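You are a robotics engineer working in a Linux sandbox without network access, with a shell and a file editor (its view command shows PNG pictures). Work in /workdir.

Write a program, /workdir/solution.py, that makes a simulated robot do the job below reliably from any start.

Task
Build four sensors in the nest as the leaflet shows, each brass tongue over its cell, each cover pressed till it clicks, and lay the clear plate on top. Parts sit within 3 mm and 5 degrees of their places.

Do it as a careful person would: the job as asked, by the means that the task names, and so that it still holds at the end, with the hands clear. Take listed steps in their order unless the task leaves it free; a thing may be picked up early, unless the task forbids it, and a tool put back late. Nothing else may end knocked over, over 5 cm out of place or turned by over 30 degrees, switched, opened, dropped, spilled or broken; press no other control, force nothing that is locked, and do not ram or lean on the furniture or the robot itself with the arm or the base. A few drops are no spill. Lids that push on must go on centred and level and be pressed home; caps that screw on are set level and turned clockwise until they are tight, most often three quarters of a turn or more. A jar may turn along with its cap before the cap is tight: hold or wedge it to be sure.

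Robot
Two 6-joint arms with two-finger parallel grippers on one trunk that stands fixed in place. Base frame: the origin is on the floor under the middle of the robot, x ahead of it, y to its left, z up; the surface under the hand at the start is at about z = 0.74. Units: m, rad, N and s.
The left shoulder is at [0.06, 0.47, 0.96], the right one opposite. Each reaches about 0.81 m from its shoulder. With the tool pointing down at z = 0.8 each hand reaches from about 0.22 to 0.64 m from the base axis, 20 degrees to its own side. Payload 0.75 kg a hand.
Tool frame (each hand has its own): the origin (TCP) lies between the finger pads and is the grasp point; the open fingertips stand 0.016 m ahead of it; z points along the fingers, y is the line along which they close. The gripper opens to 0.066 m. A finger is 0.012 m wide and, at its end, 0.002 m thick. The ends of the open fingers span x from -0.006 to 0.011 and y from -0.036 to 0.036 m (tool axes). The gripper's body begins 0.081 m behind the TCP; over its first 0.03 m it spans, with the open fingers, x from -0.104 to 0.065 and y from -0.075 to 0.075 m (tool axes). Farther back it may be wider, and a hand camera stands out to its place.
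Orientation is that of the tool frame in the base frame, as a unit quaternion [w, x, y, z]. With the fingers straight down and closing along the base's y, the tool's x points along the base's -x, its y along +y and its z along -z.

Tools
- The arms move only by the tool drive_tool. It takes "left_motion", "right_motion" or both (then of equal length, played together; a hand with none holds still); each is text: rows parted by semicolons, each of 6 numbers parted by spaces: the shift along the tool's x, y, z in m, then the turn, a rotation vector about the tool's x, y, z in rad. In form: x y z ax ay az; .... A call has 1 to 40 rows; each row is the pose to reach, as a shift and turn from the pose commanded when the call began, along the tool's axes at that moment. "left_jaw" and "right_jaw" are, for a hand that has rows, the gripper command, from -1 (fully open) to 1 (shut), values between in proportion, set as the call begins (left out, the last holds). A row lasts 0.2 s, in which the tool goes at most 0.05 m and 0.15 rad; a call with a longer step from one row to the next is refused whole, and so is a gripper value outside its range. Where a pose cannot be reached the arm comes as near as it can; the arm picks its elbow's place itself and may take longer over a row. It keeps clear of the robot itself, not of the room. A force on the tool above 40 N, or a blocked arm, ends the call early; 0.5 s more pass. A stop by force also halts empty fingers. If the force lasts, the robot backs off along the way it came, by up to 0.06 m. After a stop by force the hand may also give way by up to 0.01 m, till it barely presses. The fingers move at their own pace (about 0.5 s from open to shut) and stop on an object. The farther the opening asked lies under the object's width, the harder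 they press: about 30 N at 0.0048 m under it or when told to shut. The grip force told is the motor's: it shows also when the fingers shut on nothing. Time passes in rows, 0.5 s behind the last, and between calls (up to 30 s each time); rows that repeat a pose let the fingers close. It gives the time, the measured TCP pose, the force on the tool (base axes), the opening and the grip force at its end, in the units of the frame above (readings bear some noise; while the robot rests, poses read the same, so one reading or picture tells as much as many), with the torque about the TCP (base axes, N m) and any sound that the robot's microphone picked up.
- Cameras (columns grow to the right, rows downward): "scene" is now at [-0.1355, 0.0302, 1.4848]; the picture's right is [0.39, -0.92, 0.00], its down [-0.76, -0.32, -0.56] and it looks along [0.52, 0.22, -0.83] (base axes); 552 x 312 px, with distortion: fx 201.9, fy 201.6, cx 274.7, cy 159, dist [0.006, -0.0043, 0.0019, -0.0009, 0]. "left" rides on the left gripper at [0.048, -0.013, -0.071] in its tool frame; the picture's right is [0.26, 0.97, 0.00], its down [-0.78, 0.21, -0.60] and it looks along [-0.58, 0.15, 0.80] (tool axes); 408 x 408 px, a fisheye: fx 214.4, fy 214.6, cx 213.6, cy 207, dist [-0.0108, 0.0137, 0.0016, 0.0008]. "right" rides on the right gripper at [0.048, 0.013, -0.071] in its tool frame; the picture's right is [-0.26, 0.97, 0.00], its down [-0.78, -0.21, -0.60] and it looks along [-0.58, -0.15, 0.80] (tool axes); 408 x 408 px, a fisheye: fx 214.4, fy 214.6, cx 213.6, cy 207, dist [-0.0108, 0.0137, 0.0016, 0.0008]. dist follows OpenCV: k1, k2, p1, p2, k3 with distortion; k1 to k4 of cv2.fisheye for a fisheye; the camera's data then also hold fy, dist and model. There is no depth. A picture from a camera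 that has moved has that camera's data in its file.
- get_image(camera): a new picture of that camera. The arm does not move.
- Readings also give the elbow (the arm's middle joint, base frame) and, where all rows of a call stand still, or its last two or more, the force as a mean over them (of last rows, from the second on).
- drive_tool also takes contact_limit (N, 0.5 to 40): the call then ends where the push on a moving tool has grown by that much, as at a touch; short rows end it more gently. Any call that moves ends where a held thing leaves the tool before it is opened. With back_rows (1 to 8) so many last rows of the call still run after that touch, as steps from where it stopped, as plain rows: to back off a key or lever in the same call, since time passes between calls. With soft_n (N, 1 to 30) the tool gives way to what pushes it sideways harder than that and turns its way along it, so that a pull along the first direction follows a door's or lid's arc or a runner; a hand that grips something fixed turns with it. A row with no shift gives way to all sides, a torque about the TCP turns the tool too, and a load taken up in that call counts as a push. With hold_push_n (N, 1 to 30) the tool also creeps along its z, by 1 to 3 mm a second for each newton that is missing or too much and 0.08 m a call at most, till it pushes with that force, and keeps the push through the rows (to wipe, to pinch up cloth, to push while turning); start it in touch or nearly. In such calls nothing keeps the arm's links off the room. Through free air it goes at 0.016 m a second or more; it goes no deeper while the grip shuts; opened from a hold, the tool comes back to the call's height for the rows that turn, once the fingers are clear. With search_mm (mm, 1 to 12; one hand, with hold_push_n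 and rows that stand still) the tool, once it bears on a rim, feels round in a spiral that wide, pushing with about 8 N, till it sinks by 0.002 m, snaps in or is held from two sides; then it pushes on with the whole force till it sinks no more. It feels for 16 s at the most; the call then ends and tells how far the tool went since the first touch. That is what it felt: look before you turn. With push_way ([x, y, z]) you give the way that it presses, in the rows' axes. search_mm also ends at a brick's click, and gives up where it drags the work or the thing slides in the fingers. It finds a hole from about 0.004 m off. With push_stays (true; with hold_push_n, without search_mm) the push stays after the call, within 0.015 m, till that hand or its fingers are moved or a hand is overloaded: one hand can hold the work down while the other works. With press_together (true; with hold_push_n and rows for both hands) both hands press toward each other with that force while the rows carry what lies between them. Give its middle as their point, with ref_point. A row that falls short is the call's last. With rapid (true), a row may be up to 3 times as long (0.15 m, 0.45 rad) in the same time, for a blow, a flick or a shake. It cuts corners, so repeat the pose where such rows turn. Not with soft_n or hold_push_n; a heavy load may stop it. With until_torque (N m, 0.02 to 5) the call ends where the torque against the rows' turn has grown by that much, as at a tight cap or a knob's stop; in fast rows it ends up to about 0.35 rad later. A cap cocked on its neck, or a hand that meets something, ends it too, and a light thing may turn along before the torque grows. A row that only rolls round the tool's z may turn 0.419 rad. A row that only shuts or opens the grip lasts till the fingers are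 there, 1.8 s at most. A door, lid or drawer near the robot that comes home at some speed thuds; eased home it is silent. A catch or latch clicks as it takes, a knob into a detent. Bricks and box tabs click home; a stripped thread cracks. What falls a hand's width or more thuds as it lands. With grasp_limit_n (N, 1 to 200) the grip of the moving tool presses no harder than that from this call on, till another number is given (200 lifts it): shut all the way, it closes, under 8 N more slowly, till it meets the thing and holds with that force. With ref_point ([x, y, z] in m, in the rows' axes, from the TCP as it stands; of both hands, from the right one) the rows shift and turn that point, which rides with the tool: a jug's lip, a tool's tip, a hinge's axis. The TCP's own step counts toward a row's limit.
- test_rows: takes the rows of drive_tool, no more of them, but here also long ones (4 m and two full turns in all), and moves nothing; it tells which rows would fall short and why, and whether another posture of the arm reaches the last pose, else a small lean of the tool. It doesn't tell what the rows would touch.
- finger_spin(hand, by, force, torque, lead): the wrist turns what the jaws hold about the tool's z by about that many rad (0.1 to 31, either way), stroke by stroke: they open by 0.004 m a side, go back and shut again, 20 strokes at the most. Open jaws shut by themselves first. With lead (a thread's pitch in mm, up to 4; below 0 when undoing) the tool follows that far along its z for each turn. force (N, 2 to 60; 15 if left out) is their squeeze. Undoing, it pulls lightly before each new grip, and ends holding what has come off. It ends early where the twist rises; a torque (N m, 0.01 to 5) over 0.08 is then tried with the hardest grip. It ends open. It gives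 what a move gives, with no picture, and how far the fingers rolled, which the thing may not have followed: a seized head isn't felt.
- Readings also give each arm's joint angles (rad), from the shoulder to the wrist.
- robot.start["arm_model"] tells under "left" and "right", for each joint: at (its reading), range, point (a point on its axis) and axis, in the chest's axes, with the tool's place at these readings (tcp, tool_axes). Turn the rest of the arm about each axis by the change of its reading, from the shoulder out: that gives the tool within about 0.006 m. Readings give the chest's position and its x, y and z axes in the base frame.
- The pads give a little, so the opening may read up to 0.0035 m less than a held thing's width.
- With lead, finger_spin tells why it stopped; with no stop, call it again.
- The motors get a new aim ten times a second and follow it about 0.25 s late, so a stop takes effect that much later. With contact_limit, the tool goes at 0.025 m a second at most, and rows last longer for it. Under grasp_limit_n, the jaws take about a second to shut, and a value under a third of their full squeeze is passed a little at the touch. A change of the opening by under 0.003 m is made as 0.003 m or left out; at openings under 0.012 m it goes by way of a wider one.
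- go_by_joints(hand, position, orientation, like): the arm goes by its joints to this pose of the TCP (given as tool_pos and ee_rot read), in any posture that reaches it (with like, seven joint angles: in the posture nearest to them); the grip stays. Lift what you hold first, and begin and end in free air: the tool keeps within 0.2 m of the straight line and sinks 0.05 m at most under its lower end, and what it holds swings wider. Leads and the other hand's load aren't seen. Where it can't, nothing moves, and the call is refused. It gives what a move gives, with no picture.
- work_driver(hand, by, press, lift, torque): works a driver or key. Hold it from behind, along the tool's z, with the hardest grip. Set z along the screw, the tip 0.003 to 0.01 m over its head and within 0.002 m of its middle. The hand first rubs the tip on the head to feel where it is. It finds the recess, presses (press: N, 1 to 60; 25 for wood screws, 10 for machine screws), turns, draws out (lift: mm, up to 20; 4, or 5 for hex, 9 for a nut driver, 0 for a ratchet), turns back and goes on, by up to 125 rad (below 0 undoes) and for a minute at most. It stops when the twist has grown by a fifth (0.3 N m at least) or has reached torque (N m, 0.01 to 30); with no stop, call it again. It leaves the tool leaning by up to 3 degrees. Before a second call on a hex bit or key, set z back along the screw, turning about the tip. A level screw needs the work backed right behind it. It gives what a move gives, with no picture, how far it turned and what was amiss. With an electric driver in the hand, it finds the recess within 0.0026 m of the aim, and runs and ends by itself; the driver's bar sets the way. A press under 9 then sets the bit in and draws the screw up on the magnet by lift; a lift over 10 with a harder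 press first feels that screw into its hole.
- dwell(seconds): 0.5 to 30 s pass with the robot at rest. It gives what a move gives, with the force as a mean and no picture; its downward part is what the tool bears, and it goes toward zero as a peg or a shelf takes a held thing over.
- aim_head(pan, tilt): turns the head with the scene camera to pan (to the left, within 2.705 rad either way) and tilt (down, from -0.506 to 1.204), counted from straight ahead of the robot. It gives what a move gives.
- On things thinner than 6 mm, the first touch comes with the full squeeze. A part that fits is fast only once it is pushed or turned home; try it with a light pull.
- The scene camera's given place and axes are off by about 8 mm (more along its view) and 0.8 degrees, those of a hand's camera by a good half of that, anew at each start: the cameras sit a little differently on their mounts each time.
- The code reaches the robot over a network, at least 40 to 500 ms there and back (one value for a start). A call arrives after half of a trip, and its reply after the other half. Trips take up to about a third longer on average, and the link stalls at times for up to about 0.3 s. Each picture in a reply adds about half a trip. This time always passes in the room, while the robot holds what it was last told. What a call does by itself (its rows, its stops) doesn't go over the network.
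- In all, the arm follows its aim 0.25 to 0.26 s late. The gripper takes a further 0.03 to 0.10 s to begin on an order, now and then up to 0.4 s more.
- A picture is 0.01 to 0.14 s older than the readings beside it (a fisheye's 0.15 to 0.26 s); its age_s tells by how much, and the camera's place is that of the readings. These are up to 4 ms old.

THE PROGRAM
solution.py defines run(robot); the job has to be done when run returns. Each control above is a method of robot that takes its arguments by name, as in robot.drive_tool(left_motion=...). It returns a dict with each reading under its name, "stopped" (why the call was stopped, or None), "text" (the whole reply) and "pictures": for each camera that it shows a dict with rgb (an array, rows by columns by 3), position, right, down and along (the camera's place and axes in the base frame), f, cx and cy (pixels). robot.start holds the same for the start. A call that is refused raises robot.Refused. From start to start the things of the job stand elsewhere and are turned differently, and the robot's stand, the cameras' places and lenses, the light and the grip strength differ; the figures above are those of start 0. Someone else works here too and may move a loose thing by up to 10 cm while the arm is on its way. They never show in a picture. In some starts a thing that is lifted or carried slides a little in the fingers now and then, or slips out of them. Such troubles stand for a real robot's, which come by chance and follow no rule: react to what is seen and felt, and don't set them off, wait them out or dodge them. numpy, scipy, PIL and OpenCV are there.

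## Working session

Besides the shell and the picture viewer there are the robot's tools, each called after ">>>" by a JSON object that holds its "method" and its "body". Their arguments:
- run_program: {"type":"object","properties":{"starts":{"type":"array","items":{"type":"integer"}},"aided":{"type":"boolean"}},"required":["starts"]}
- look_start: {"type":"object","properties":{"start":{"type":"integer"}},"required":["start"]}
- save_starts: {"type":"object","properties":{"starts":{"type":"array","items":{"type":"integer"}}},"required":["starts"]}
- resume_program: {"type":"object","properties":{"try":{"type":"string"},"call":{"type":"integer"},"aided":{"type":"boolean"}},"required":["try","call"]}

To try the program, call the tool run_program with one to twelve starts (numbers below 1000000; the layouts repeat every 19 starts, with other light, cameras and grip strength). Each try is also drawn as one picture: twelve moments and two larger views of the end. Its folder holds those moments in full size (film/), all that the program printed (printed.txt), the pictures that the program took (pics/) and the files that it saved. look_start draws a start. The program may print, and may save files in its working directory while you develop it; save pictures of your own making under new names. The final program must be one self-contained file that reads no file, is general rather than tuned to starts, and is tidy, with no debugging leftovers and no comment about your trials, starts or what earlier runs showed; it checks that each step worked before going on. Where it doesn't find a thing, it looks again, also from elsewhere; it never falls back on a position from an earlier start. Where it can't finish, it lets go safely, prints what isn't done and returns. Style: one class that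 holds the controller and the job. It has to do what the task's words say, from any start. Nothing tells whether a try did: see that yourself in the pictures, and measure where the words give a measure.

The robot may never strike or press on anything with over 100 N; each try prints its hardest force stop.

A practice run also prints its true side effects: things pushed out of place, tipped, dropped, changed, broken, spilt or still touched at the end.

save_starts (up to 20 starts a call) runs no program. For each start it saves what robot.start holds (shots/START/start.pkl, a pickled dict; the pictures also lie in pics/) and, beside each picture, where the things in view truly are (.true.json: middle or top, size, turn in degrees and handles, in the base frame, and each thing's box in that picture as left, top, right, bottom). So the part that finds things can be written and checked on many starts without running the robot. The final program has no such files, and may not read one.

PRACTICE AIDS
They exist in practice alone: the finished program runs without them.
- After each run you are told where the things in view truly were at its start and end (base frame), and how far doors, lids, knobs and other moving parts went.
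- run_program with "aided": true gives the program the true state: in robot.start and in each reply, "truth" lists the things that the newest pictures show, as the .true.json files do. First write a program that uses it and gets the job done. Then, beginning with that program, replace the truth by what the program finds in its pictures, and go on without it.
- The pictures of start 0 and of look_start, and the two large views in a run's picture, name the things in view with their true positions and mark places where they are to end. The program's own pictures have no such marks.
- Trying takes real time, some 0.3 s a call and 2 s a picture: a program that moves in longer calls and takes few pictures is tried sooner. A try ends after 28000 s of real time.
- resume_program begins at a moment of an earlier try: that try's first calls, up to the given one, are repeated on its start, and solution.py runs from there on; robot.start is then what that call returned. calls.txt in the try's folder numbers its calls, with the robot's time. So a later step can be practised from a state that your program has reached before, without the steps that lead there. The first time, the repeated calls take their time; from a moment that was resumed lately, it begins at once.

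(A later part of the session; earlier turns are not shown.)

```bash
cd /workdir; ls; wc -l src/*.py solution.py
```

```text
dev
pics
runs
shots
solution.py
src
start0
tmp
   146 src/a_geom.py
   170 src/b_shape.py
   203 src/c_vis.py
   196 src/d_find.py
   218 src/e_plan.py
   314 src/f_ctl.py
   716 src/g_job.py
  2055 solution.py
  4018 total
```

```bash
cd /workdir; cat src/d_find.py; cat tmp/t.py
```

```text
# ---------------------------------------------------------------- finding things by colour

MAT_HEIGHT = 0.75
CLEAR_SIGHT = np.array([-np.sin(0.22), 0, np.cos(0.22)])
SURVEY = ((0.46, 0.44, -1.57, 0), (0.46, 0.24, -1.57, 0), (0.46, 0.04, -1.57, 0),
          (0.58, 0.14, 0, 0), (0.58, 0.36, 0, 0), (0.36, 0.34, 0, 0), (0.35, 0.08, 0.4, 0))
CALIBRATION_VIEWS = ((0.2, -2.2, 0.1), (0.17, -1.0, 0.55), (0.17, 0.1, 0.0), (0.17, 1.1, 0.55), (0.2, 2.3, 0.1))
ALL_ROUND = ((0.2, -1.8, 0.0), (0.2, 0.0, 0.0), (0.2, 1.8, 0.0), (0.17, 0.0, 0.45))
CLOSE_VIEWS = ((0.12, 1.6, 0.35), (0.12, -1.6, 0.35), (0.12, 0.0, 0.6))


def whiten(cov):
    return np.linalg.inv(np.linalg.cholesky(cov))


def red_marks(view, z):
    """The middles of the red patches on the plane at height z that are as large as the nest's arrows."""
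    r, g, b = np.moveaxis(cv2.GaussianBlur(view.rgb.astype(np.float32), (0, 0), 0.8), -1, 0)
    red = (r - 2 * g + b > 0.1 * (r + g + b) + 6) & (r > 1.25 * g) & (r > b) & view.free
    marks = []
    for outline in cv2.findContours(red.astype(np.uint8), cv2.RETR_EXTERNAL, cv2.CHAIN_APPROX_NONE)[0]:
        points = on_plane(view, outline[:, 0], z)
        moments = cv2.moments((points[:, :2] / MM).astype(np.float32))
        if 50 < moments["m00"] < 450 and norm(points - view.T[:3, 3]).max() < 0.42:
            marks.append((moments["m00"], np.array([moments["m10"], moments["m01"], 0]) / moments["m00"] * MM + z * UP))
    return [middle for _, middle in sorted(marks, key=lambda m: -m[0])[:6]]


MAT, WOOD, GREEN, BRASS, GREY, BLACK, GLARE = range(7)
HUES = np.array([[-0.55, 0.0], [0.25, -0.38], [-0.55, -0.62], [0.2, -0.95], [0.0, 0.02]], np.float32)


def colour_classes(rgb):
    """Each pixel's colour class, after balancing the picture's cast and brightness on the mat."""
    smooth = cv2.GaussianBlur(rgb.astype(np.float32), (0, 0), 0.8) + 6
    hue, light = np.log(smooth[..., ::2] / smooth[..., 1:2]), smooth[..., 1]
    teal = (hue[..., 0] < -0.25) & (hue[..., 1] - hue[..., 0] > 0.25) & (light > 50)
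    level = 150
    if teal.sum() > 1000:
        hue, level = hue + np.clip(HUES[MAT] - np.median(hue[teal], 0), -0.15, 0.15) * (0.6, 1), np.median(light[teal])
    classes = norm(hue[..., None, :] - HUES).argmin(-1).astype(np.uint8)
    classes[(light < 0.6 * level) & ((classes == GREY) | (light < 0.22 * level))] = BLACK
    classes[smooth.min(-1) > 215] = GLARE
    return classes


def patch(x0, x1, y0, y1, z, *colours):
    """Points on a top face, with the colour classes that it may show."""
    points = grid((0.5, 0.25), (0.5, 0.25)) * (x1 - x0, y1 - y0) + ((x0 + x1) / 2, (y0 + y1) / 2)
    return ring(points, z) * MM, colours


# For each kind of part: the score of a sure fit and the least that counts as a find; how many there
# are; the height at which it usually rests over the mat; the step and the reach of a search; the turn
# after which it looks the same and the step of the turns tried; the blob that betrays it (height,
# inner and outer radius, worth of each colour class); its paint.
KINDS = dict(
    plate=Record(sure=0.33, least=0.3, count=1, rest=8 * MM, grain=3 * MM, reach=9 * MM, period=180, turn=3,
                 blob=(30, 12, 30, {BLACK: 1}),
                 paint=[patch(-8, 8, -8, 8, 34, BLACK), patch(24, 100, -30, 30, 12, MAT, GREY, WOOD, GLARE),
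                        patch(-100, -24, -30, 30, 12, MAT, GREY, WOOD, GLARE)]),
    shell=Record(sure=0.33, least=0.32, count=4, rest=0, grain=4 * MM, reach=24 * MM, period=360, turn=10,
                 blob=(8, 15, 50, {BLACK: 1, GREY: 0.6, BRASS: 1}),
                 paint=[patch(-21, -14, -3.5, 3.5, FLOOR, BRASS, WOOD, GLARE), patch(7, 22, -8, 8, FLOOR, BLACK, GREY),
                        patch(-7, -2, -11, 11, FLOOR, BLACK, GREY)]),
    cover=Record(sure=0.55, least=0.5, count=4, rest=0, grain=4 * MM, reach=24 * MM, period=180, turn=10,
                 blob=(11, 15, 46, {GREY: 1, GLARE: 0.9, BLACK: 0.7}),
                 paint=[patch(x - 6, x + 6, -11, 11, 12, GREY, GLARE, BLACK) for x in (-19, 19)]),
    module=Record(sure=0.3, least=0.25, count=4, rest=0, grain=2.2 * MM, reach=11 * MM, period=360, turn=15,
                  blob=(5, 12, 28, {GREEN: 1.6, BRASS: 1, GLARE: 0.5, GREY: 0.2}),
                  paint=[patch(-10, 10, y - 0.5, y + 0.5, 5.1, GREEN, GLARE) for y in (-9.3, 9.3)]
                  + [patch(-25, -14, -1, 1, 6, BRASS, WOOD, GLARE)]),
    cell=Record(sure=0.5, least=0.48, count=4, rest=8 * MM, grain=2 * MM, reach=10 * MM, period=1, turn=1,
                blob=(12, 10, 21, {GREY: 1, GLARE: 1, BLACK: 1, WOOD: 0.9}),
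                paint=[patch(-7, 7, -7, 7, 5, GREY, GLARE, BLACK, WOOD)]))

MAP_STEP = 2 * MM
MAP = np.stack(np.meshgrid(np.arange(0.2, 0.76, MAP_STEP), np.arange(-0.64, 0.64, MAP_STEP), indexing="ij"), -1)
LEVEL = [np.eye(4)]
TILTS, SLIGHT_TILTS = ([about(2, way) @ about(0, angle * DEG) @ about(2, -way)
                        for angle in angles for way in np.arange(8) * np.pi / 4] for angles in ((22, 45), (3, 9)))


def sharpness(view, points):
    """How finely a view shows a level surface at these points, in pixels per square mm."""
    way = view.T[:3, 3] - points
    upright = way[..., 2] / norm(way)
    return (view.focal[0] * MM / norm(way)) ** 2 * upright * (upright > 0.45) * is_free(view, project(view, points))


def colour_map(views, z):
    """The share of each colour class on the level plane at height z; all zero where no view shows it."""
    points = np.dstack([MAP, np.full(MAP.shape[:2], z)])
    shares = np.zeros(MAP.shape[:2] + (GLARE + 1,), np.float32)
    for view in views:
        fine = sharpness(view, points)
        classes = sample(view.colours, project(view, points), cv2.INTER_NEAREST)
        shares += np.eye(GLARE + 1, dtype=np.float32)[classes] * (fine ** 2 * (fine > 0.2))[..., None]
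    return shares / np.maximum(shares.sum(-1, keepdims=True), 1e-9)


def map_cell(points):
    cells = np.round((points[..., :2] - MAP[0, 0]) / MAP_STEP).astype(int)
    return tuple(np.clip(cells[..., k], 0, MAP.shape[k] - 1) for k in (0, 1))


def map_outline(solids):
    """The map's cells over which these solids stand."""
    mask = np.zeros(MAP.shape[:2], np.uint8)
    for solid in solids:
        cells = np.round((solid.corners[:, :2] - MAP[0, 0]) / MAP_STEP)[:, ::-1].astype(np.int32)
        cv2.fillConvexPoly(mask, cv2.convexHull(cells), 1)
    return mask > 0


def map_distance(mask):
    """Each cell's distance from the masked ones."""
    return cv2.distanceTransform((~mask).astype(np.uint8), cv2.DIST_L2, 5) * MAP_STEP


def mat_outline(shares):
    """The map's cells inside the mat's edge."""
    teal = cv2.morphologyEx((shares[..., MAT] > 0.6).astype(np.uint8), cv2.MORPH_OPEN, np.ones((7, 7), np.uint8))
    box = cv2.boxPoints(cv2.minAreaRect(cv2.findNonZero(teal)))
    return cv2.fillConvexPoly(np.zeros_like(teal), np.round(box).astype(np.int32), 1) > 0


def blobs(views, kind, ground, allowed):
    """The places where the colours hint at a part of this kind, the likeliest first."""
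    height, inner, outer, worth = KINDS[kind].blob
    value = colour_map(views, ground + height * MM) @ np.array([worth.get(c, 0) for c in range(GLARE + 1)], np.float32)
    distance = norm(grid((outer + 4, 2), (outer + 4, 2))).reshape(2 * round(outer / 2 + 2) + 1, -1)
    core, halo = distance <= inner, np.abs(distance - outer) <= 4
    response = cv2.filter2D(value * allowed, -1, core / core.sum()) - 0.8 * cv2.filter2D(value * allowed, -1, halo / halo.sum())
    places = []
    while response.max() > 0.15 and len(places) < 14:
        place = MAP[np.unravel_index(response.argmax(), response.shape)]
        places.append(np.r_[place, ground + height * MM])
        response[norm(MAP - place) < outer * MM] = 0
    return places


def paint_match(views, kind, T):
    """The share of a part's patches that show their colours."""
    shares = []
    for points, colours in KINDS[kind].paint:
        pixels = [(view, project(view, apply(T, points))) for view in views]
        seen = np.concatenate([sample(view.colours, p, cv2.INTER_NEAREST)[is_free(view, p)] for view, p in pixels])
        shares.append(np.isin(seen, colours).mean() if len(seen) else 0.7)
    return np.mean(shares)


def shows_print(view, T):
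    """Whether the face of a cell at this pose shows fine dark lettering, as only its plus side does."""
    spots = grid((12, 0.5), (12, 0.5))
    face = sample(view.rgb, project(view, apply(T, ring(spots, 5) * MM)), cv2.INTER_CUBIC).mean(-1).reshape(49, 49)
    face = cv2.GaussianBlur(face, (0, 0), 1.0)
    blank = cv2.morphologyEx(face, cv2.MORPH_CLOSE, cv2.getStructuringElement(cv2.MORPH_ELLIPSE, (7, 7)))
    return np.percentile(((blank - face) / (blank + 30)).ravel()[norm(spots) < 8], 85) > 0.011


def judged(result, views, kind, trust=0.3):
    """Weighs a fit's score, but for a share taken on trust, by the part's colours; lowers it if seen edge on."""
    facing = np.array([unit(view.T[:3, 3] - result.T[:3, 3]) @ result.T[:3, 2] for view in views])
    paint = paint_match([view for view, f in zip(views, facing) if f >= facing.max() - 0.3], kind, result.T)
    result.score *= (trust + (1 - trust) * paint) * np.clip(facing.max() / (0.55 if kind == "cell" else 0.3), 0, 1) ** 2
    return result


def identify(views, kind, place, ground, tilts):
    """The best fit of a part of this kind round a place, in the views that show it best."""
    traits, shape = KINDS[kind], SHAPES[kind]
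    around = place + ring(circle(traits.blob[2] * 0.7 * MM, sides=8), 0)
    worth = [sharpness(view, around).mean() * (sharpness(view, around) > 0).mean() ** 2 for view in views]
    views = [views[k] for k in np.argsort(worth)[::-1][:3] if worth[k] > 0.3 * max(worth)]
    upright = tilts is LEVEL
    middle = pose(-UP * (place[2] - ground - traits.rest))
    poses = [pose(place) @ tilt @ about(2, yaw * DEG) @ middle for tilt in tilts
             for yaw in np.arange(0, traits.period, traits.turn * (1 if upright else 1.5))]
    cov = spread(10 * MM, 6 * MM, 0.02 if upright else 0.3, 0.2)
    fits = []
    for view in views[:2 if upright else 1]:
        sight = place - view.T[:3, 3]
        steps = grid((traits.reach, traits.grain), (traits.reach, traits.grain), (10 * MM * (norm(sight) < 0.17), 10 * MM))
        shifts = steps * (1, 1, 0) + steps[:, 2:] * sight / sight[2]
        blur = round(0.55 * traits.grain * view.focal[0] / norm(sight) * 2) / 2
        for T in search(view, shape, poses, shifts, blur, 2 if upright else 6):
            T = fit([view], shape, T, cov, (2 * blur + 2, 2 * blur + 1, blur + 2, 3)).T
            along = grid((16 * MM, 2 * MM)) * unit(T[:3, 3] - view.T[:3, 3])
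            T = pose(along[sum(sweep(other, shape, T, along, 2.0) for other in views).argmax()]) @ T
            fits.append(judged(fit(views, shape, T, cov, (6, 4, 3, 2, 2), slack=2 * MM), views, kind))
    for view in views:
        view.blurred.clear()
    return best_of(fits)

import sys; sys.path.insert(0,'/workdir/dev')
from rp import *
b=state('034_start91',703); part=[p for p in b.loose if p.kind=='cover'][0]; T0=part.T; b.forget(part)
V=[view_at(b,n['call']) for n in b.notes if n['kind']=='look' and 703<n['call']<=711]
print([(t['centre'],t['tilt'],t['yaw']) for t in b.tape[709][2]['truth'] if 'cover' in t['name']])
F=sorted(b.fits_on_ground(V,'cover'),key=lambda f:-f.score)[:4]
for f in F: print('%.3f'%f.score,f.T[:3,3],slope_of(f.T)/DEG,yaw_of(f.T)/DEG)
g=judged(fit(V,SHAPES['cover'],T0,spread(.01,.006,.3,.2),(6,4,3,2,2),slack=.002),V,'cover'); print('from survey %.3f'%g.score,g.T[:3,3],slope_of(g.T)/DEG)
show([overlay(v,[],3,(T0[:3,3],52),gain=1.2) for v in V]+[overlay(v,[(SHAPES['cover'],F[0].T),(SHAPES['cover'],g.T)],3,(T0[:3,3],52),gain=1.2) for v in V],4)
```

```bash
cd /workdir; sed -n 1,360p src/g_job.py
```

```text
    # ------------------------------------------------------------ knowing where things are

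    def assembly(self):
        """The nest with all that sits in it, in its own axes."""
        pieces = [SHAPES["nest"]]
        for sensor in self.sensors:
            for kind in sensor:
                if kind in ("shell", "cover") or kind != "plate" and "cover" not in sensor:
                    pieces.append(moved(SHAPES[kind], sensor[kind] if kind == "shell" else sensor["shell"] @ sensor[kind]))
        return joined(pieces)

    def seat(self, kind, pocket):
        """The pose that a part has when it is home."""
        if kind == "plate":
            return self.nest.T @ SEATS[kind].T
        return self.nest.T @ (POCKETS[pocket] if kind == "shell" else self.sensors[pocket]["shell"] @ SEATS[kind].T)

    def obstacles(self, but=None):
        return joined([moved(self.assembly(), self.nest.T)]
                      + [moved(SHAPES[part.kind], part.T) for part in self.loose if part is not but])

    def open_ground(self):
        """The map's cells on and round the mat that no known thing covers."""
        near = (map_distance(self.mat) < 0.1) & (np.abs(MAP[..., 0] - self.far_edge + 0.19) < 0.195)
        return near & (map_distance(map_outline(self.obstacles().solids)) > 4 * MM)

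    def count(self, kind):
        """How many parts of a kind have no known place."""
        known = sum(kind in sensor for sensor in self.sensors) + sum(part.kind == kind for part in self.loose)
        return KINDS[kind].count - known

    def ground(self, points):
        """The height of the table, the mat or a cell's post under these points."""
        cells = map_cell(points)
        return self.mat_height - MAT_THICKNESS * ~self.mat[cells] + KINDS["cell"].rest * self.posts[cells]

    def vacate(self, part):
        """Notes that the mat under a part will be bare, but for the posts, once the part is gone."""
        self.taken &= map_distance(map_outline(moved_solids(SHAPES[part.kind].solids, part.T))) > 12 * MM
        self.taken |= self.posts

    def note_loose(self, kind, T):
        on_post = kind == "cell" and T[2, 3] > self.mat_height + 4 * MM and (not self.attempts or self.posts[map_cell(T[:3, 3])])
        self.loose.append(Record(kind=kind, T=T, moves=0, misfit=False, studied=-2, face_up=kind != "cell" or on_post, overturned=False))
        if on_post and not self.attempts:
            self.posts |= norm(MAP - T[:2, 3]) < POST_RADIUS

    def on_nest(self, part):
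        """Whether a loose part lies on the nest or leans against it."""
        return (np.abs(apply(inverse(self.nest.T), apply(part.T, ENDS[part.kind]))[:, :2]) < NEST_HALF).all(1).any()

    def forget(self, part):
        self.loose = [other for other in self.loose if other is not part]

    def fits_on_ground(self, views, kind):
        """Fits of a part of this kind wherever the colours of the open ground hint at one."""
        traits, fits = KINDS[kind], []
        from_edge = map_distance(self.mat) + map_distance(~self.mat)
        for place in blobs(views, kind, self.mat_height, self.open_ground()):
            fits.append(identify(views, kind, place, self.mat_height, LEVEL))
            may_lean = self.attempts or fits[-1].score < traits.sure or from_edge[map_cell(place)] < traits.blob[2] * MM
            if may_lean and len(fits) < 20:
                fits.append(identify(views, kind, place, self.mat_height, TILTS))
                fits[-1].score -= 0.03
        return fits

    def fits_on_nest(self, views, kind, point, radius):
        """Fits of a part of this kind that may have fallen on or against the nest near a point."""
        traits, ground = KINDS[kind], self.nest.T[2, 3] + 8 * MM - KINDS[kind].rest
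        near = map_distance(map_outline(moved(self.assembly(), self.nest.T).solids)) < 0.02
        places = ring(point[:2] + grid(*[(radius, 1.8 * traits.reach)] * 2), ground + traits.blob[0] * MM)
        places = sorted(places[near[map_cell(places)]], key=lambda place: norm(place - point))
        return [identify(views, kind, place, ground, tilts) for tilts, most in ((LEVEL, None), (TILTS, 12)) for place in places[:most]]

    def is_new(self, kind, T):
        """Whether a part at this pose is none of the known ones and has room beside the nest and all in it."""
        seated = [self.seat(kind, pocket) for pocket, sensor in enumerate(self.sensors) if kind in sensor]
        seated += [self.seat("shell", pocket) for pocket in range(len(POCKETS)) if kind == "cover"]
        assembly = moved(self.assembly(), self.nest.T)
        return (all(norm(T[:3, 3] - seat[:3, 3]) > 5 * MM for seat in seated)
                and not (self.posts[map_cell(T[:3, 3])] and T[2, 3] < self.mat_height + 4 * MM and kind == "cell")
                and all(norm(T[:3, 3] - part.T[:3, 3]) > 0.018 for part in self.loose if part.kind == kind)
                and any(distance_between(SHAPES[kind], pose(nudge) @ T, assembly) > -1 * MM for nudge in NUDGES))

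    def adopt(self, kind, fits):
        """Takes the best new fits for the missing parts of a kind; gives the best of those that leave doubt."""
        for found in sorted(fits, key=lambda result: -result.score):
            if self.count(kind) and found.score > 0.5 * KINDS[kind].least and self.is_new(kind, found.T):
                if found.score < KINDS[kind].least:
                    return found
                self.note_loose(kind, found.T)
        return None

    def take_stock(self, views):
        """Maps the mat, finds the parts on it and notes the places that need a closer look."""
        shares = colour_map(views, self.mat_height)
        if self.mat is None:
            self.mat = mat_outline(shares)
            self.far_edge = MAP[self.mat][:, 0].max() + 0.015
        self.taken = cv2.morphologyEx((shares[..., MAT] < 0.5).astype(np.uint8), cv2.MORPH_OPEN, np.ones((2, 2), np.uint8)) > 0
        for kind in KINDS:
            if self.count(kind) and (doubtful := self.adopt(kind, self.fits_on_ground(views, kind))):
                self.missing.append((kind, doubtful.T[:3, 3]))

    def tries_at(self, point):
        return [attempt for attempt in self.attempts if norm((attempt.place - point)[:2]) < 0.012]

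    def seek(self, kind, point):
        """Studies from all round a part that may lie near a point."""
        if self.count(kind):
            point, known = np.r_[point[:2], self.mat_height], len(self.loose)
            views = list(self.look_at(self.nearest_arm(point), point, ALL_ROUND))
            self.adopt(kind, self.fits_on_ground(views, kind) + self.fits_on_nest(views, kind, point, 0.05))
            for part in self.loose[known:]:
                if norm(part.T[:3, 3] - point) < 0.06:
                    part.studied = len(self.attempts)

    def seek_missing(self):
        while self.missing:
            kind, point = self.missing.pop()
            if len(self.tries_at(point)) % 5 == 4 and self.surveys < MOST_SURVEYS - 2:
                self.attempts.append(Record(arm=None, place=point))
                self.seek_everywhere()
            self.seek(kind, point)

    def seek_everywhere(self):
        """Surveys the whole bench anew, and then the nest."""
        if self.surveys >= MOST_SURVEYS:
            raise CannotFinish("a part can't be found or can't be brought to its place")
        views = [view for arm in self.arms for view in self.survey(arm)]
        self.surveys += 1
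        self.missing += [(part.kind, part.T[:3, 3]) for part in self.loose if self.on_nest(part) and not part.misfit]
        self.loose = [part for part in self.loose if part.misfit]
        self.take_stock(views)
        if lacking := [kind for kind in KINDS if self.count(kind)]:
            middle = self.nest.T[:3, 3]
            views += self.look_at(self.nearest_arm(middle), middle, ALL_ROUND)
            for kind in lacking:
                self.adopt(kind, self.fits_on_nest(views, kind, middle, 0.14))

    def seek_nest(self):
        """Finds the nest again after it was moved."""
        shape, point = self.assembly(), self.nest.T[:3, 3]
        turns = [levelled(self.nest.T) @ about(2, yaw * DEG) for yaw in range(-40, 41, 4)]
        shifts, cov = grid((0.12, 6 * MM), (0.12, 6 * MM), (0, 1)), spread(0.01, 3 * MM, 0.01, 0.05)
        for view in self.look_at(self.nearest_arm(point), point, ALL_ROUND):
            others = self.held_solids(view)
            found = best_of(fit([view], shape, T, cov, (10, 8, 6, 4, 3, 2, 2), others=others)
                            for T in search(view, shape, turns, shifts, 3.0, 8, others))
            if found.score > NEST_SURE:
                self.nest.T, self.nest_lost = found.T, False
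                return
        raise CannotFinish("the nest was not found again")

    def relocate(self, views, part, radius):
        """Fits a loose part near where it was last seen, as it lay and level; only a studied part may fit poorly."""
        shape, others = SHAPES[part.kind], self.obstacles(but=part).solids
        shifts = grid((radius, 2 * MM), (radius, 2 * MM), (2 * MM, 2 * MM))
        turns = [about(2, turn) for turn in ((0,) if part.kind == "cell" else (-0.06, 0, 0.06))]
        slope, studied = slope_of(part.T), part.studied >= len(self.attempts) - 1
        guesses = [(part.T, 0.04 if studied else 0.12, 0)]
        for z in [part.T[2, 3], self.mat_height, self.mat_height - MAT_THICKNESS][:0 if slope > LEANING else 3 if slope > 0.09 else 1]:
            guesses.append((flat(*part.T[:2, 3], z, yaw_of(part.T)), 0.008, 0.12 if part.kind == "cell" else 0.04))
        fits = []
        for guess, tilt, bonus in guesses:
            for T in search(views[-1], shape, [guess @ turn for turn in turns], shifts, others=others):
                fits.append(fit(views, shape, T, spread(radius, 3 * MM, tilt, 0.1), (5, 4, 3, 2, 2), guess, others, 0.5 * MM))
                fits[-1].merit = judged(fits[-1], views, part.kind, 0.6).score + bonus
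        found = max(fits, key=lambda result: result.merit)
        if found.score < KINDS[part.kind].sure * (0.6 if studied else 1.05):
            self.lose(part, part.T[:3, 3], f"a {part.kind} is not where it was")
        part.T = found.T
        return found

    def lose(self, part, point, why):
        self.forget(part)
        self.missing.append((part.kind, point))
        raise Mishap(why)

    def track_nest(self, view, radius):
        """Measures the nest's pose anew, as this arm in this posture finds it."""
        shape, others = self.assembly(), self.held_solids(view)
        cov = spread(radius, radius / 2, radius * 2, radius * 3)
        starts = search(view, shape, [self.nest.T], grid((radius, radius / 4), (radius, radius / 4), (0, 1)), 2.0, 2, others)
        found = best_of(fit([view], shape, T, cov, (7, 5, 3, 2, 2), self.nest.T, others) for T in starts)
        if found.score < NEST_SURE * 0.8:
            self.nest_lost = True
            raise Mishap("the nest is not where it was")
        self.nest.T = found.T
        return found

    def track_shell(self, view, pocket, doubt):
        """Measures how a shell sits within the play of its pocket."""
        sensor, around = self.sensors[pocket], self.obstacles().solids
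        T = self.nest.T @ sensor["shell"]
        others = around + self.held_solids(view)
        found = fit([view], SHAPES["shell"], T, spread(doubt, 0.2 * MM, 0.002, doubt * 20), (3, 2, 2), others=others)
        if found.score > 0.25:
            within = inverse(self.nest.T) @ found.T
            sensor["shell"] = flat(*within[:2, 3], 0, yaw_of(within))
        return found

    @staticmethod
    def held_solids(view):
        held = view.arm.held
        if held is None or held.kind == "plate":
            return []
        return moved_solids(SHAPES[held.kind].solids, view.T @ inverse(view.arm.mount) @ held.grip)

    def holds(self, arm):
        """Whether the fingers stand as far apart as the held part should keep them."""
        return abs(self.gap(arm) - arm.held.width + 1.5 * MM) < (0.42 * arm.held.width if arm.held.rough else 3.5 * MM)

    def track_held(self, view):
        """Measures how the part sits in the fingers; it may have slid since the last look."""
        arm, part = view.arm, view.arm.held
        tool, shape = view.T @ inverse(arm.mount), SHAPES[part.kind]
        swivel = 0.1 if part.rough else 0.02 if part.kind == "plate" else 0.008
        roll, pitch, swing = dict(module=(0.08, 0.05, 0.3), cell=(0.03, 0.015, 0)).get(part.kind, (0.02, 0.05, 0.3))
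        cov = slide_spread(part.grip, (1.5 * MM, 0.3 * MM, 1.5 * MM, max(roll, swivel), pitch, swivel))
        between = Record(**{**vars(view), "free": view.between, "blurred": {}})
        fingers = moved_solids(finger_shape(round(view.gap + 1.3 * MM, 3)).solids, tool)
        found = fit([between], shape, tool @ part.grip, cov, (5, 4, 3, 2, 2), others=fingers)
        pitched = [tool @ pose(TIP) @ about(1, angle) @ pose(-TIP) @ part.grip for angle in grid((swing, 0.06))[:, 0]]
        slides = grid((9 * MM, 1.5 * MM), (0, 1), (6 * MM, 2 * MM)) @ tool[:3, :3].T
        slid = best_of(fit([between], shape, T, cov, (4, 3, 2, 2), others=fingers)
                       for T in search(between, shape, pitched, slides, 1.0, others=fingers))
        found = slid if slid.score > found.score + 0.05 else found
        if found.score < 0.18 or not self.holds(arm):
            raise Mishap(f"the {part.kind} does not sit well in the fingers")
        part.grip = inverse(tool) @ found.T
        return found

    # ------------------------------------------------------------ planning

    def has_room(self, T, gap, obstacles, graze=0.0):
        """Whether the open gripper keeps clear of the bench, the leaflet and the obstacles."""
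        points, body = apply(T, finger_shape(round(gap, 3)).at), apply(T, GRIPPER_BODY.at)
        if (points[:, 2] - self.ground(points)).min() < -3 * MM or (body[:, 2] - self.ground(body)).min() < 10 * MM:
            return False
        farthest = (body[:, 0] - 0.4 * (body[:, 2] - self.mat_height)).max()
        return farthest < self.far_edge + 2 * graze and keeps_clear(T, gap, obstacles, graze)

    def options(self, kind, T, rough):
        """All grips of a part at this pose that an arm can reach, the easiest first."""
        grips = [grip for grip in GRIPS[kind] if rough or not grip.rough]
        tools = T @ np.array([grip.T for grip in grips])
        found = [Record(arm=arm, grip=grip, T=tool, cost=cost) for arm in self.arms
                 for grip, tool, cost in zip(grips, tools, strain(arm, tools)) if cost < np.inf]
        return sorted(found, key=lambda option: option.cost + option.grip.cost)

    def roomy(self, options, kind, T, but, opening):
        """Those of these grips on a part that leave the gripper room."""
        obstacles, graze = joined([self.obstacles(but), moved(SHAPES[kind], T)]), 2.2 * MM * (opening == OPEN_TIGHT)
        return (option for option in options if self.has_room(option.T, option.grip.width + opening, obstacles, graze))

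    def wariness(self, part, arm, T):
        """The cost of taking a part in a way that has been tried on it at this place before."""
        return sum(0.3 + 0.9 * (attempt.arm is arm and norm(change(attempt.T, T)[3:]) < 0.15)
                   for attempt in self.tries_at(part.T[:3, 3]))

    def plan_direct(self, part, pocket, endings, opening):
        """The easiest way to take a part with a grip that also serves at its seat."""
        plans = []
        for end in endings:
            sources = np.array(look_alikes(part.kind, part.T))
            for source, cost in zip(sources, strain(end.arm, sources @ end.grip.T) + end.cost + end.grip.cost):
                if cost < np.inf:
                    T = source @ end.grip.T
                    plans.append(Record(part=part, pocket=pocket, arm=end.arm, grip=end.grip, source=source, T=T, relay=None,
                                        opening=opening, cost=cost + self.wariness(part, end.arm, T)))
        return list(islice(self.roomy(sorted(plans, key=lambda plan: plan.cost), part.kind, part.T, part, opening), 1))

    def elbow_room(self, but=None):
        """Each map cell's distance from the nearest thing on the mat or behind it."""
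        things = self.taken & (map_distance(~self.mat) > 6 * MM) | map_outline(self.obstacles(but).solids)
        return map_distance(things | (MAP[..., 0] > self.far_edge))

    def free_places(self, kind):
        """The poses in which a part could be laid on the mat, and how far each keeps from other things and the edge."""
        room, inside, outline = self.elbow_room(), map_distance(~self.mat), SHAPES[kind].at
        spots = MAP[::5, ::5][np.minimum(room, inside)[::5, ::5] > 0.016]
        poses = np.array([flat(x, y, self.mat_height, yaw * DEG) for x, y in spots for yaw in range(0, 360, 20)]).reshape(-1, 4, 4)
        outline = outline[::max(1, len(outline) // 80)]
        margin = np.min([field[map_cell(points @ poses[:, :3, :3].transpose(0, 2, 1) + poses[:, None, :3, 3])].min(1)
                         for field, points in ((room, outline), (inside, outline.clip(-FOOTING, FOOTING)))], 0)
        return poses[margin > 7 * MM], margin[margin > 7 * MM]

    def plan_relay(self, part, pocket, endings, opening):
        """A way to lay a part down on the mat where a grip that serves at its seat can take it."""
        starts = assorted(list(self.roomy(self.options(part.kind, part.T, True), part.kind, part.T, part, opening)), 24)
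        poses, margin = self.free_places(part.kind)
        if not (starts and len(poses)):
            return []
        lay = np.array([strain(s.arm, poses @ s.grip.held) + s.cost + s.grip.cost + self.wariness(part, s.arm, s.T) for s in starts])
        turns = look_alikes(part.kind, np.eye(4))[::3 if part.kind == "cell" else 1]
        takes = [(end, turn) for end in assorted(endings, 48 // len(turns)) for turn in turns]
        take = np.array([strain(end.arm, poses @ turn @ end.grip.T) + end.cost + end.grip.cost for end, turn in takes])
        total = lay.min(0) + take.min(0) + 0.02 / margin
        for k in np.argsort(total)[:60]:
            start, (end, turn), T = starts[lay[:, k].argmin()], takes[take[:, k].argmin()], poses[k]
            both = [Record(T=T @ start.grip.held, grip=start.grip), Record(T=T @ turn @ end.grip.T, grip=end.grip)]
            if total[k] < np.inf and len(list(self.roomy(both, part.kind, T, part, OPEN_WIDE + 6 * MM))) == 2:
                return [Record(part=part, pocket=pocket, arm=start.arm, grip=start.grip, source=part.T, T=start.T,
                               relay=T, opening=opening, cost=total[k] + RELAY_COST + 2 * part.moves)]
        return []

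    def plan(self, kind, pockets):
        """The easiest move that brings a loose part of this kind to one of these pockets, or toward it."""
        parts, endings = [part for part in self.loose if part.kind == kind], {}
        parts = [part for part in parts if self.on_nest(part)] or parts
        for pocket in pockets:
            T = raised(self.seat(kind, pocket), min(SEATS[kind].entry * 0.6, 3 * MM))
            on_seat = next((part for part in parts if norm(part.T[:3, 3] - T[:3, 3]) < 0.04), None)
            endings[pocket] = list(self.roomy(self.options(kind, T, False), kind, T, on_seat, OPEN_NARROW))
        tasks = [(part, pocket, endings[pocket]) for pocket in pockets for part in parts if endings[pocket]]
        for opening in (OPEN_WIDE, OPEN_NARROW, OPEN_TIGHT):
            plans = [plan for task in tasks for plan in self.plan_direct(*task, opening)]
            for task in tasks:
                if all(plan.cost > RELAY_COST + 3 and plan.relay is None for plan in plans):
                    plans += self.plan_relay(*task, opening)
            if plans:
                return min(plans, key=lambda plan: plan.cost)
        return None

    def shoving_pose(self, part, push):
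        """An arm and a pose from which its shut fingers can make this push, or None."""
        others, everything = self.obstacles(but=part), self.obstacles()
        for distance in np.arange(8, 21, 4) * MM:
            start = push.point + distance * push.out
            start[2] = max(self.ground(start), self.ground(start + push.way)) + 3 * MM
            way = push.way - (distance - 8 * MM) * push.out
            ways = sorted(((strain(arm, np.array([T, pose(way) @ T])).max() + cost, arm, T) for arm in self.arms
                           for T, cost in pressing_poses(arm, start)), key=lambda option: option[0])
            for cost, arm, T in ways[:12]:
                if (cost < 4 and start[0] < self.far_edge + 5 * MM and self.has_room(pose(-3 * MM * push.out) @ T, 0.0, everything)
                        and self.has_room(pose(way) @ T, 0.0, others)):
                    return Record(part=part, arm=arm, T=T, way=way, after=push.after)
        return None

    def plan_shove(self, part):
        """The push that best brings a part which no grip can take to where one can, or None."""
        self.vacate(part)
        room, rated = self.elbow_room(but=part), []
        for push in shoves(part.kind, part.T):
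            outline = apply(push.after, SHAPES[part.kind].at)
            if room[map_cell(outline)].min() > 4 * MM:
                grips = self.roomy(self.options(part.kind, push.after, True)[:40], part.kind, push.after, part, OPEN_WIDE)
                before, after = (min(norm(T[:3, 3] - arm.shoulder) for arm in self.arms) for T in (part.T, push.after))
                gain = len(list(islice(grips, 8))) + 50 * (before - after)
                if gain > 0.5:
                    rated.append((8 * self.ground(outline).std() / MAT_THICKNESS - gain, push))
        rated.sort(key=lambda pair: pair[0])
        return next(filter(None, (self.shoving_pose(part, push) for _, push in rated)), None)

    # ------------------------------------------------------------ handling parts

    def close_on(self, arm, T, width):
        """Comes down on a grip and shuts the fingers; where a finger meets the ground, they close in first."""
        if norm(change(tool_pose(arm, arm.goal), T)[3:]) > 0.05:
```

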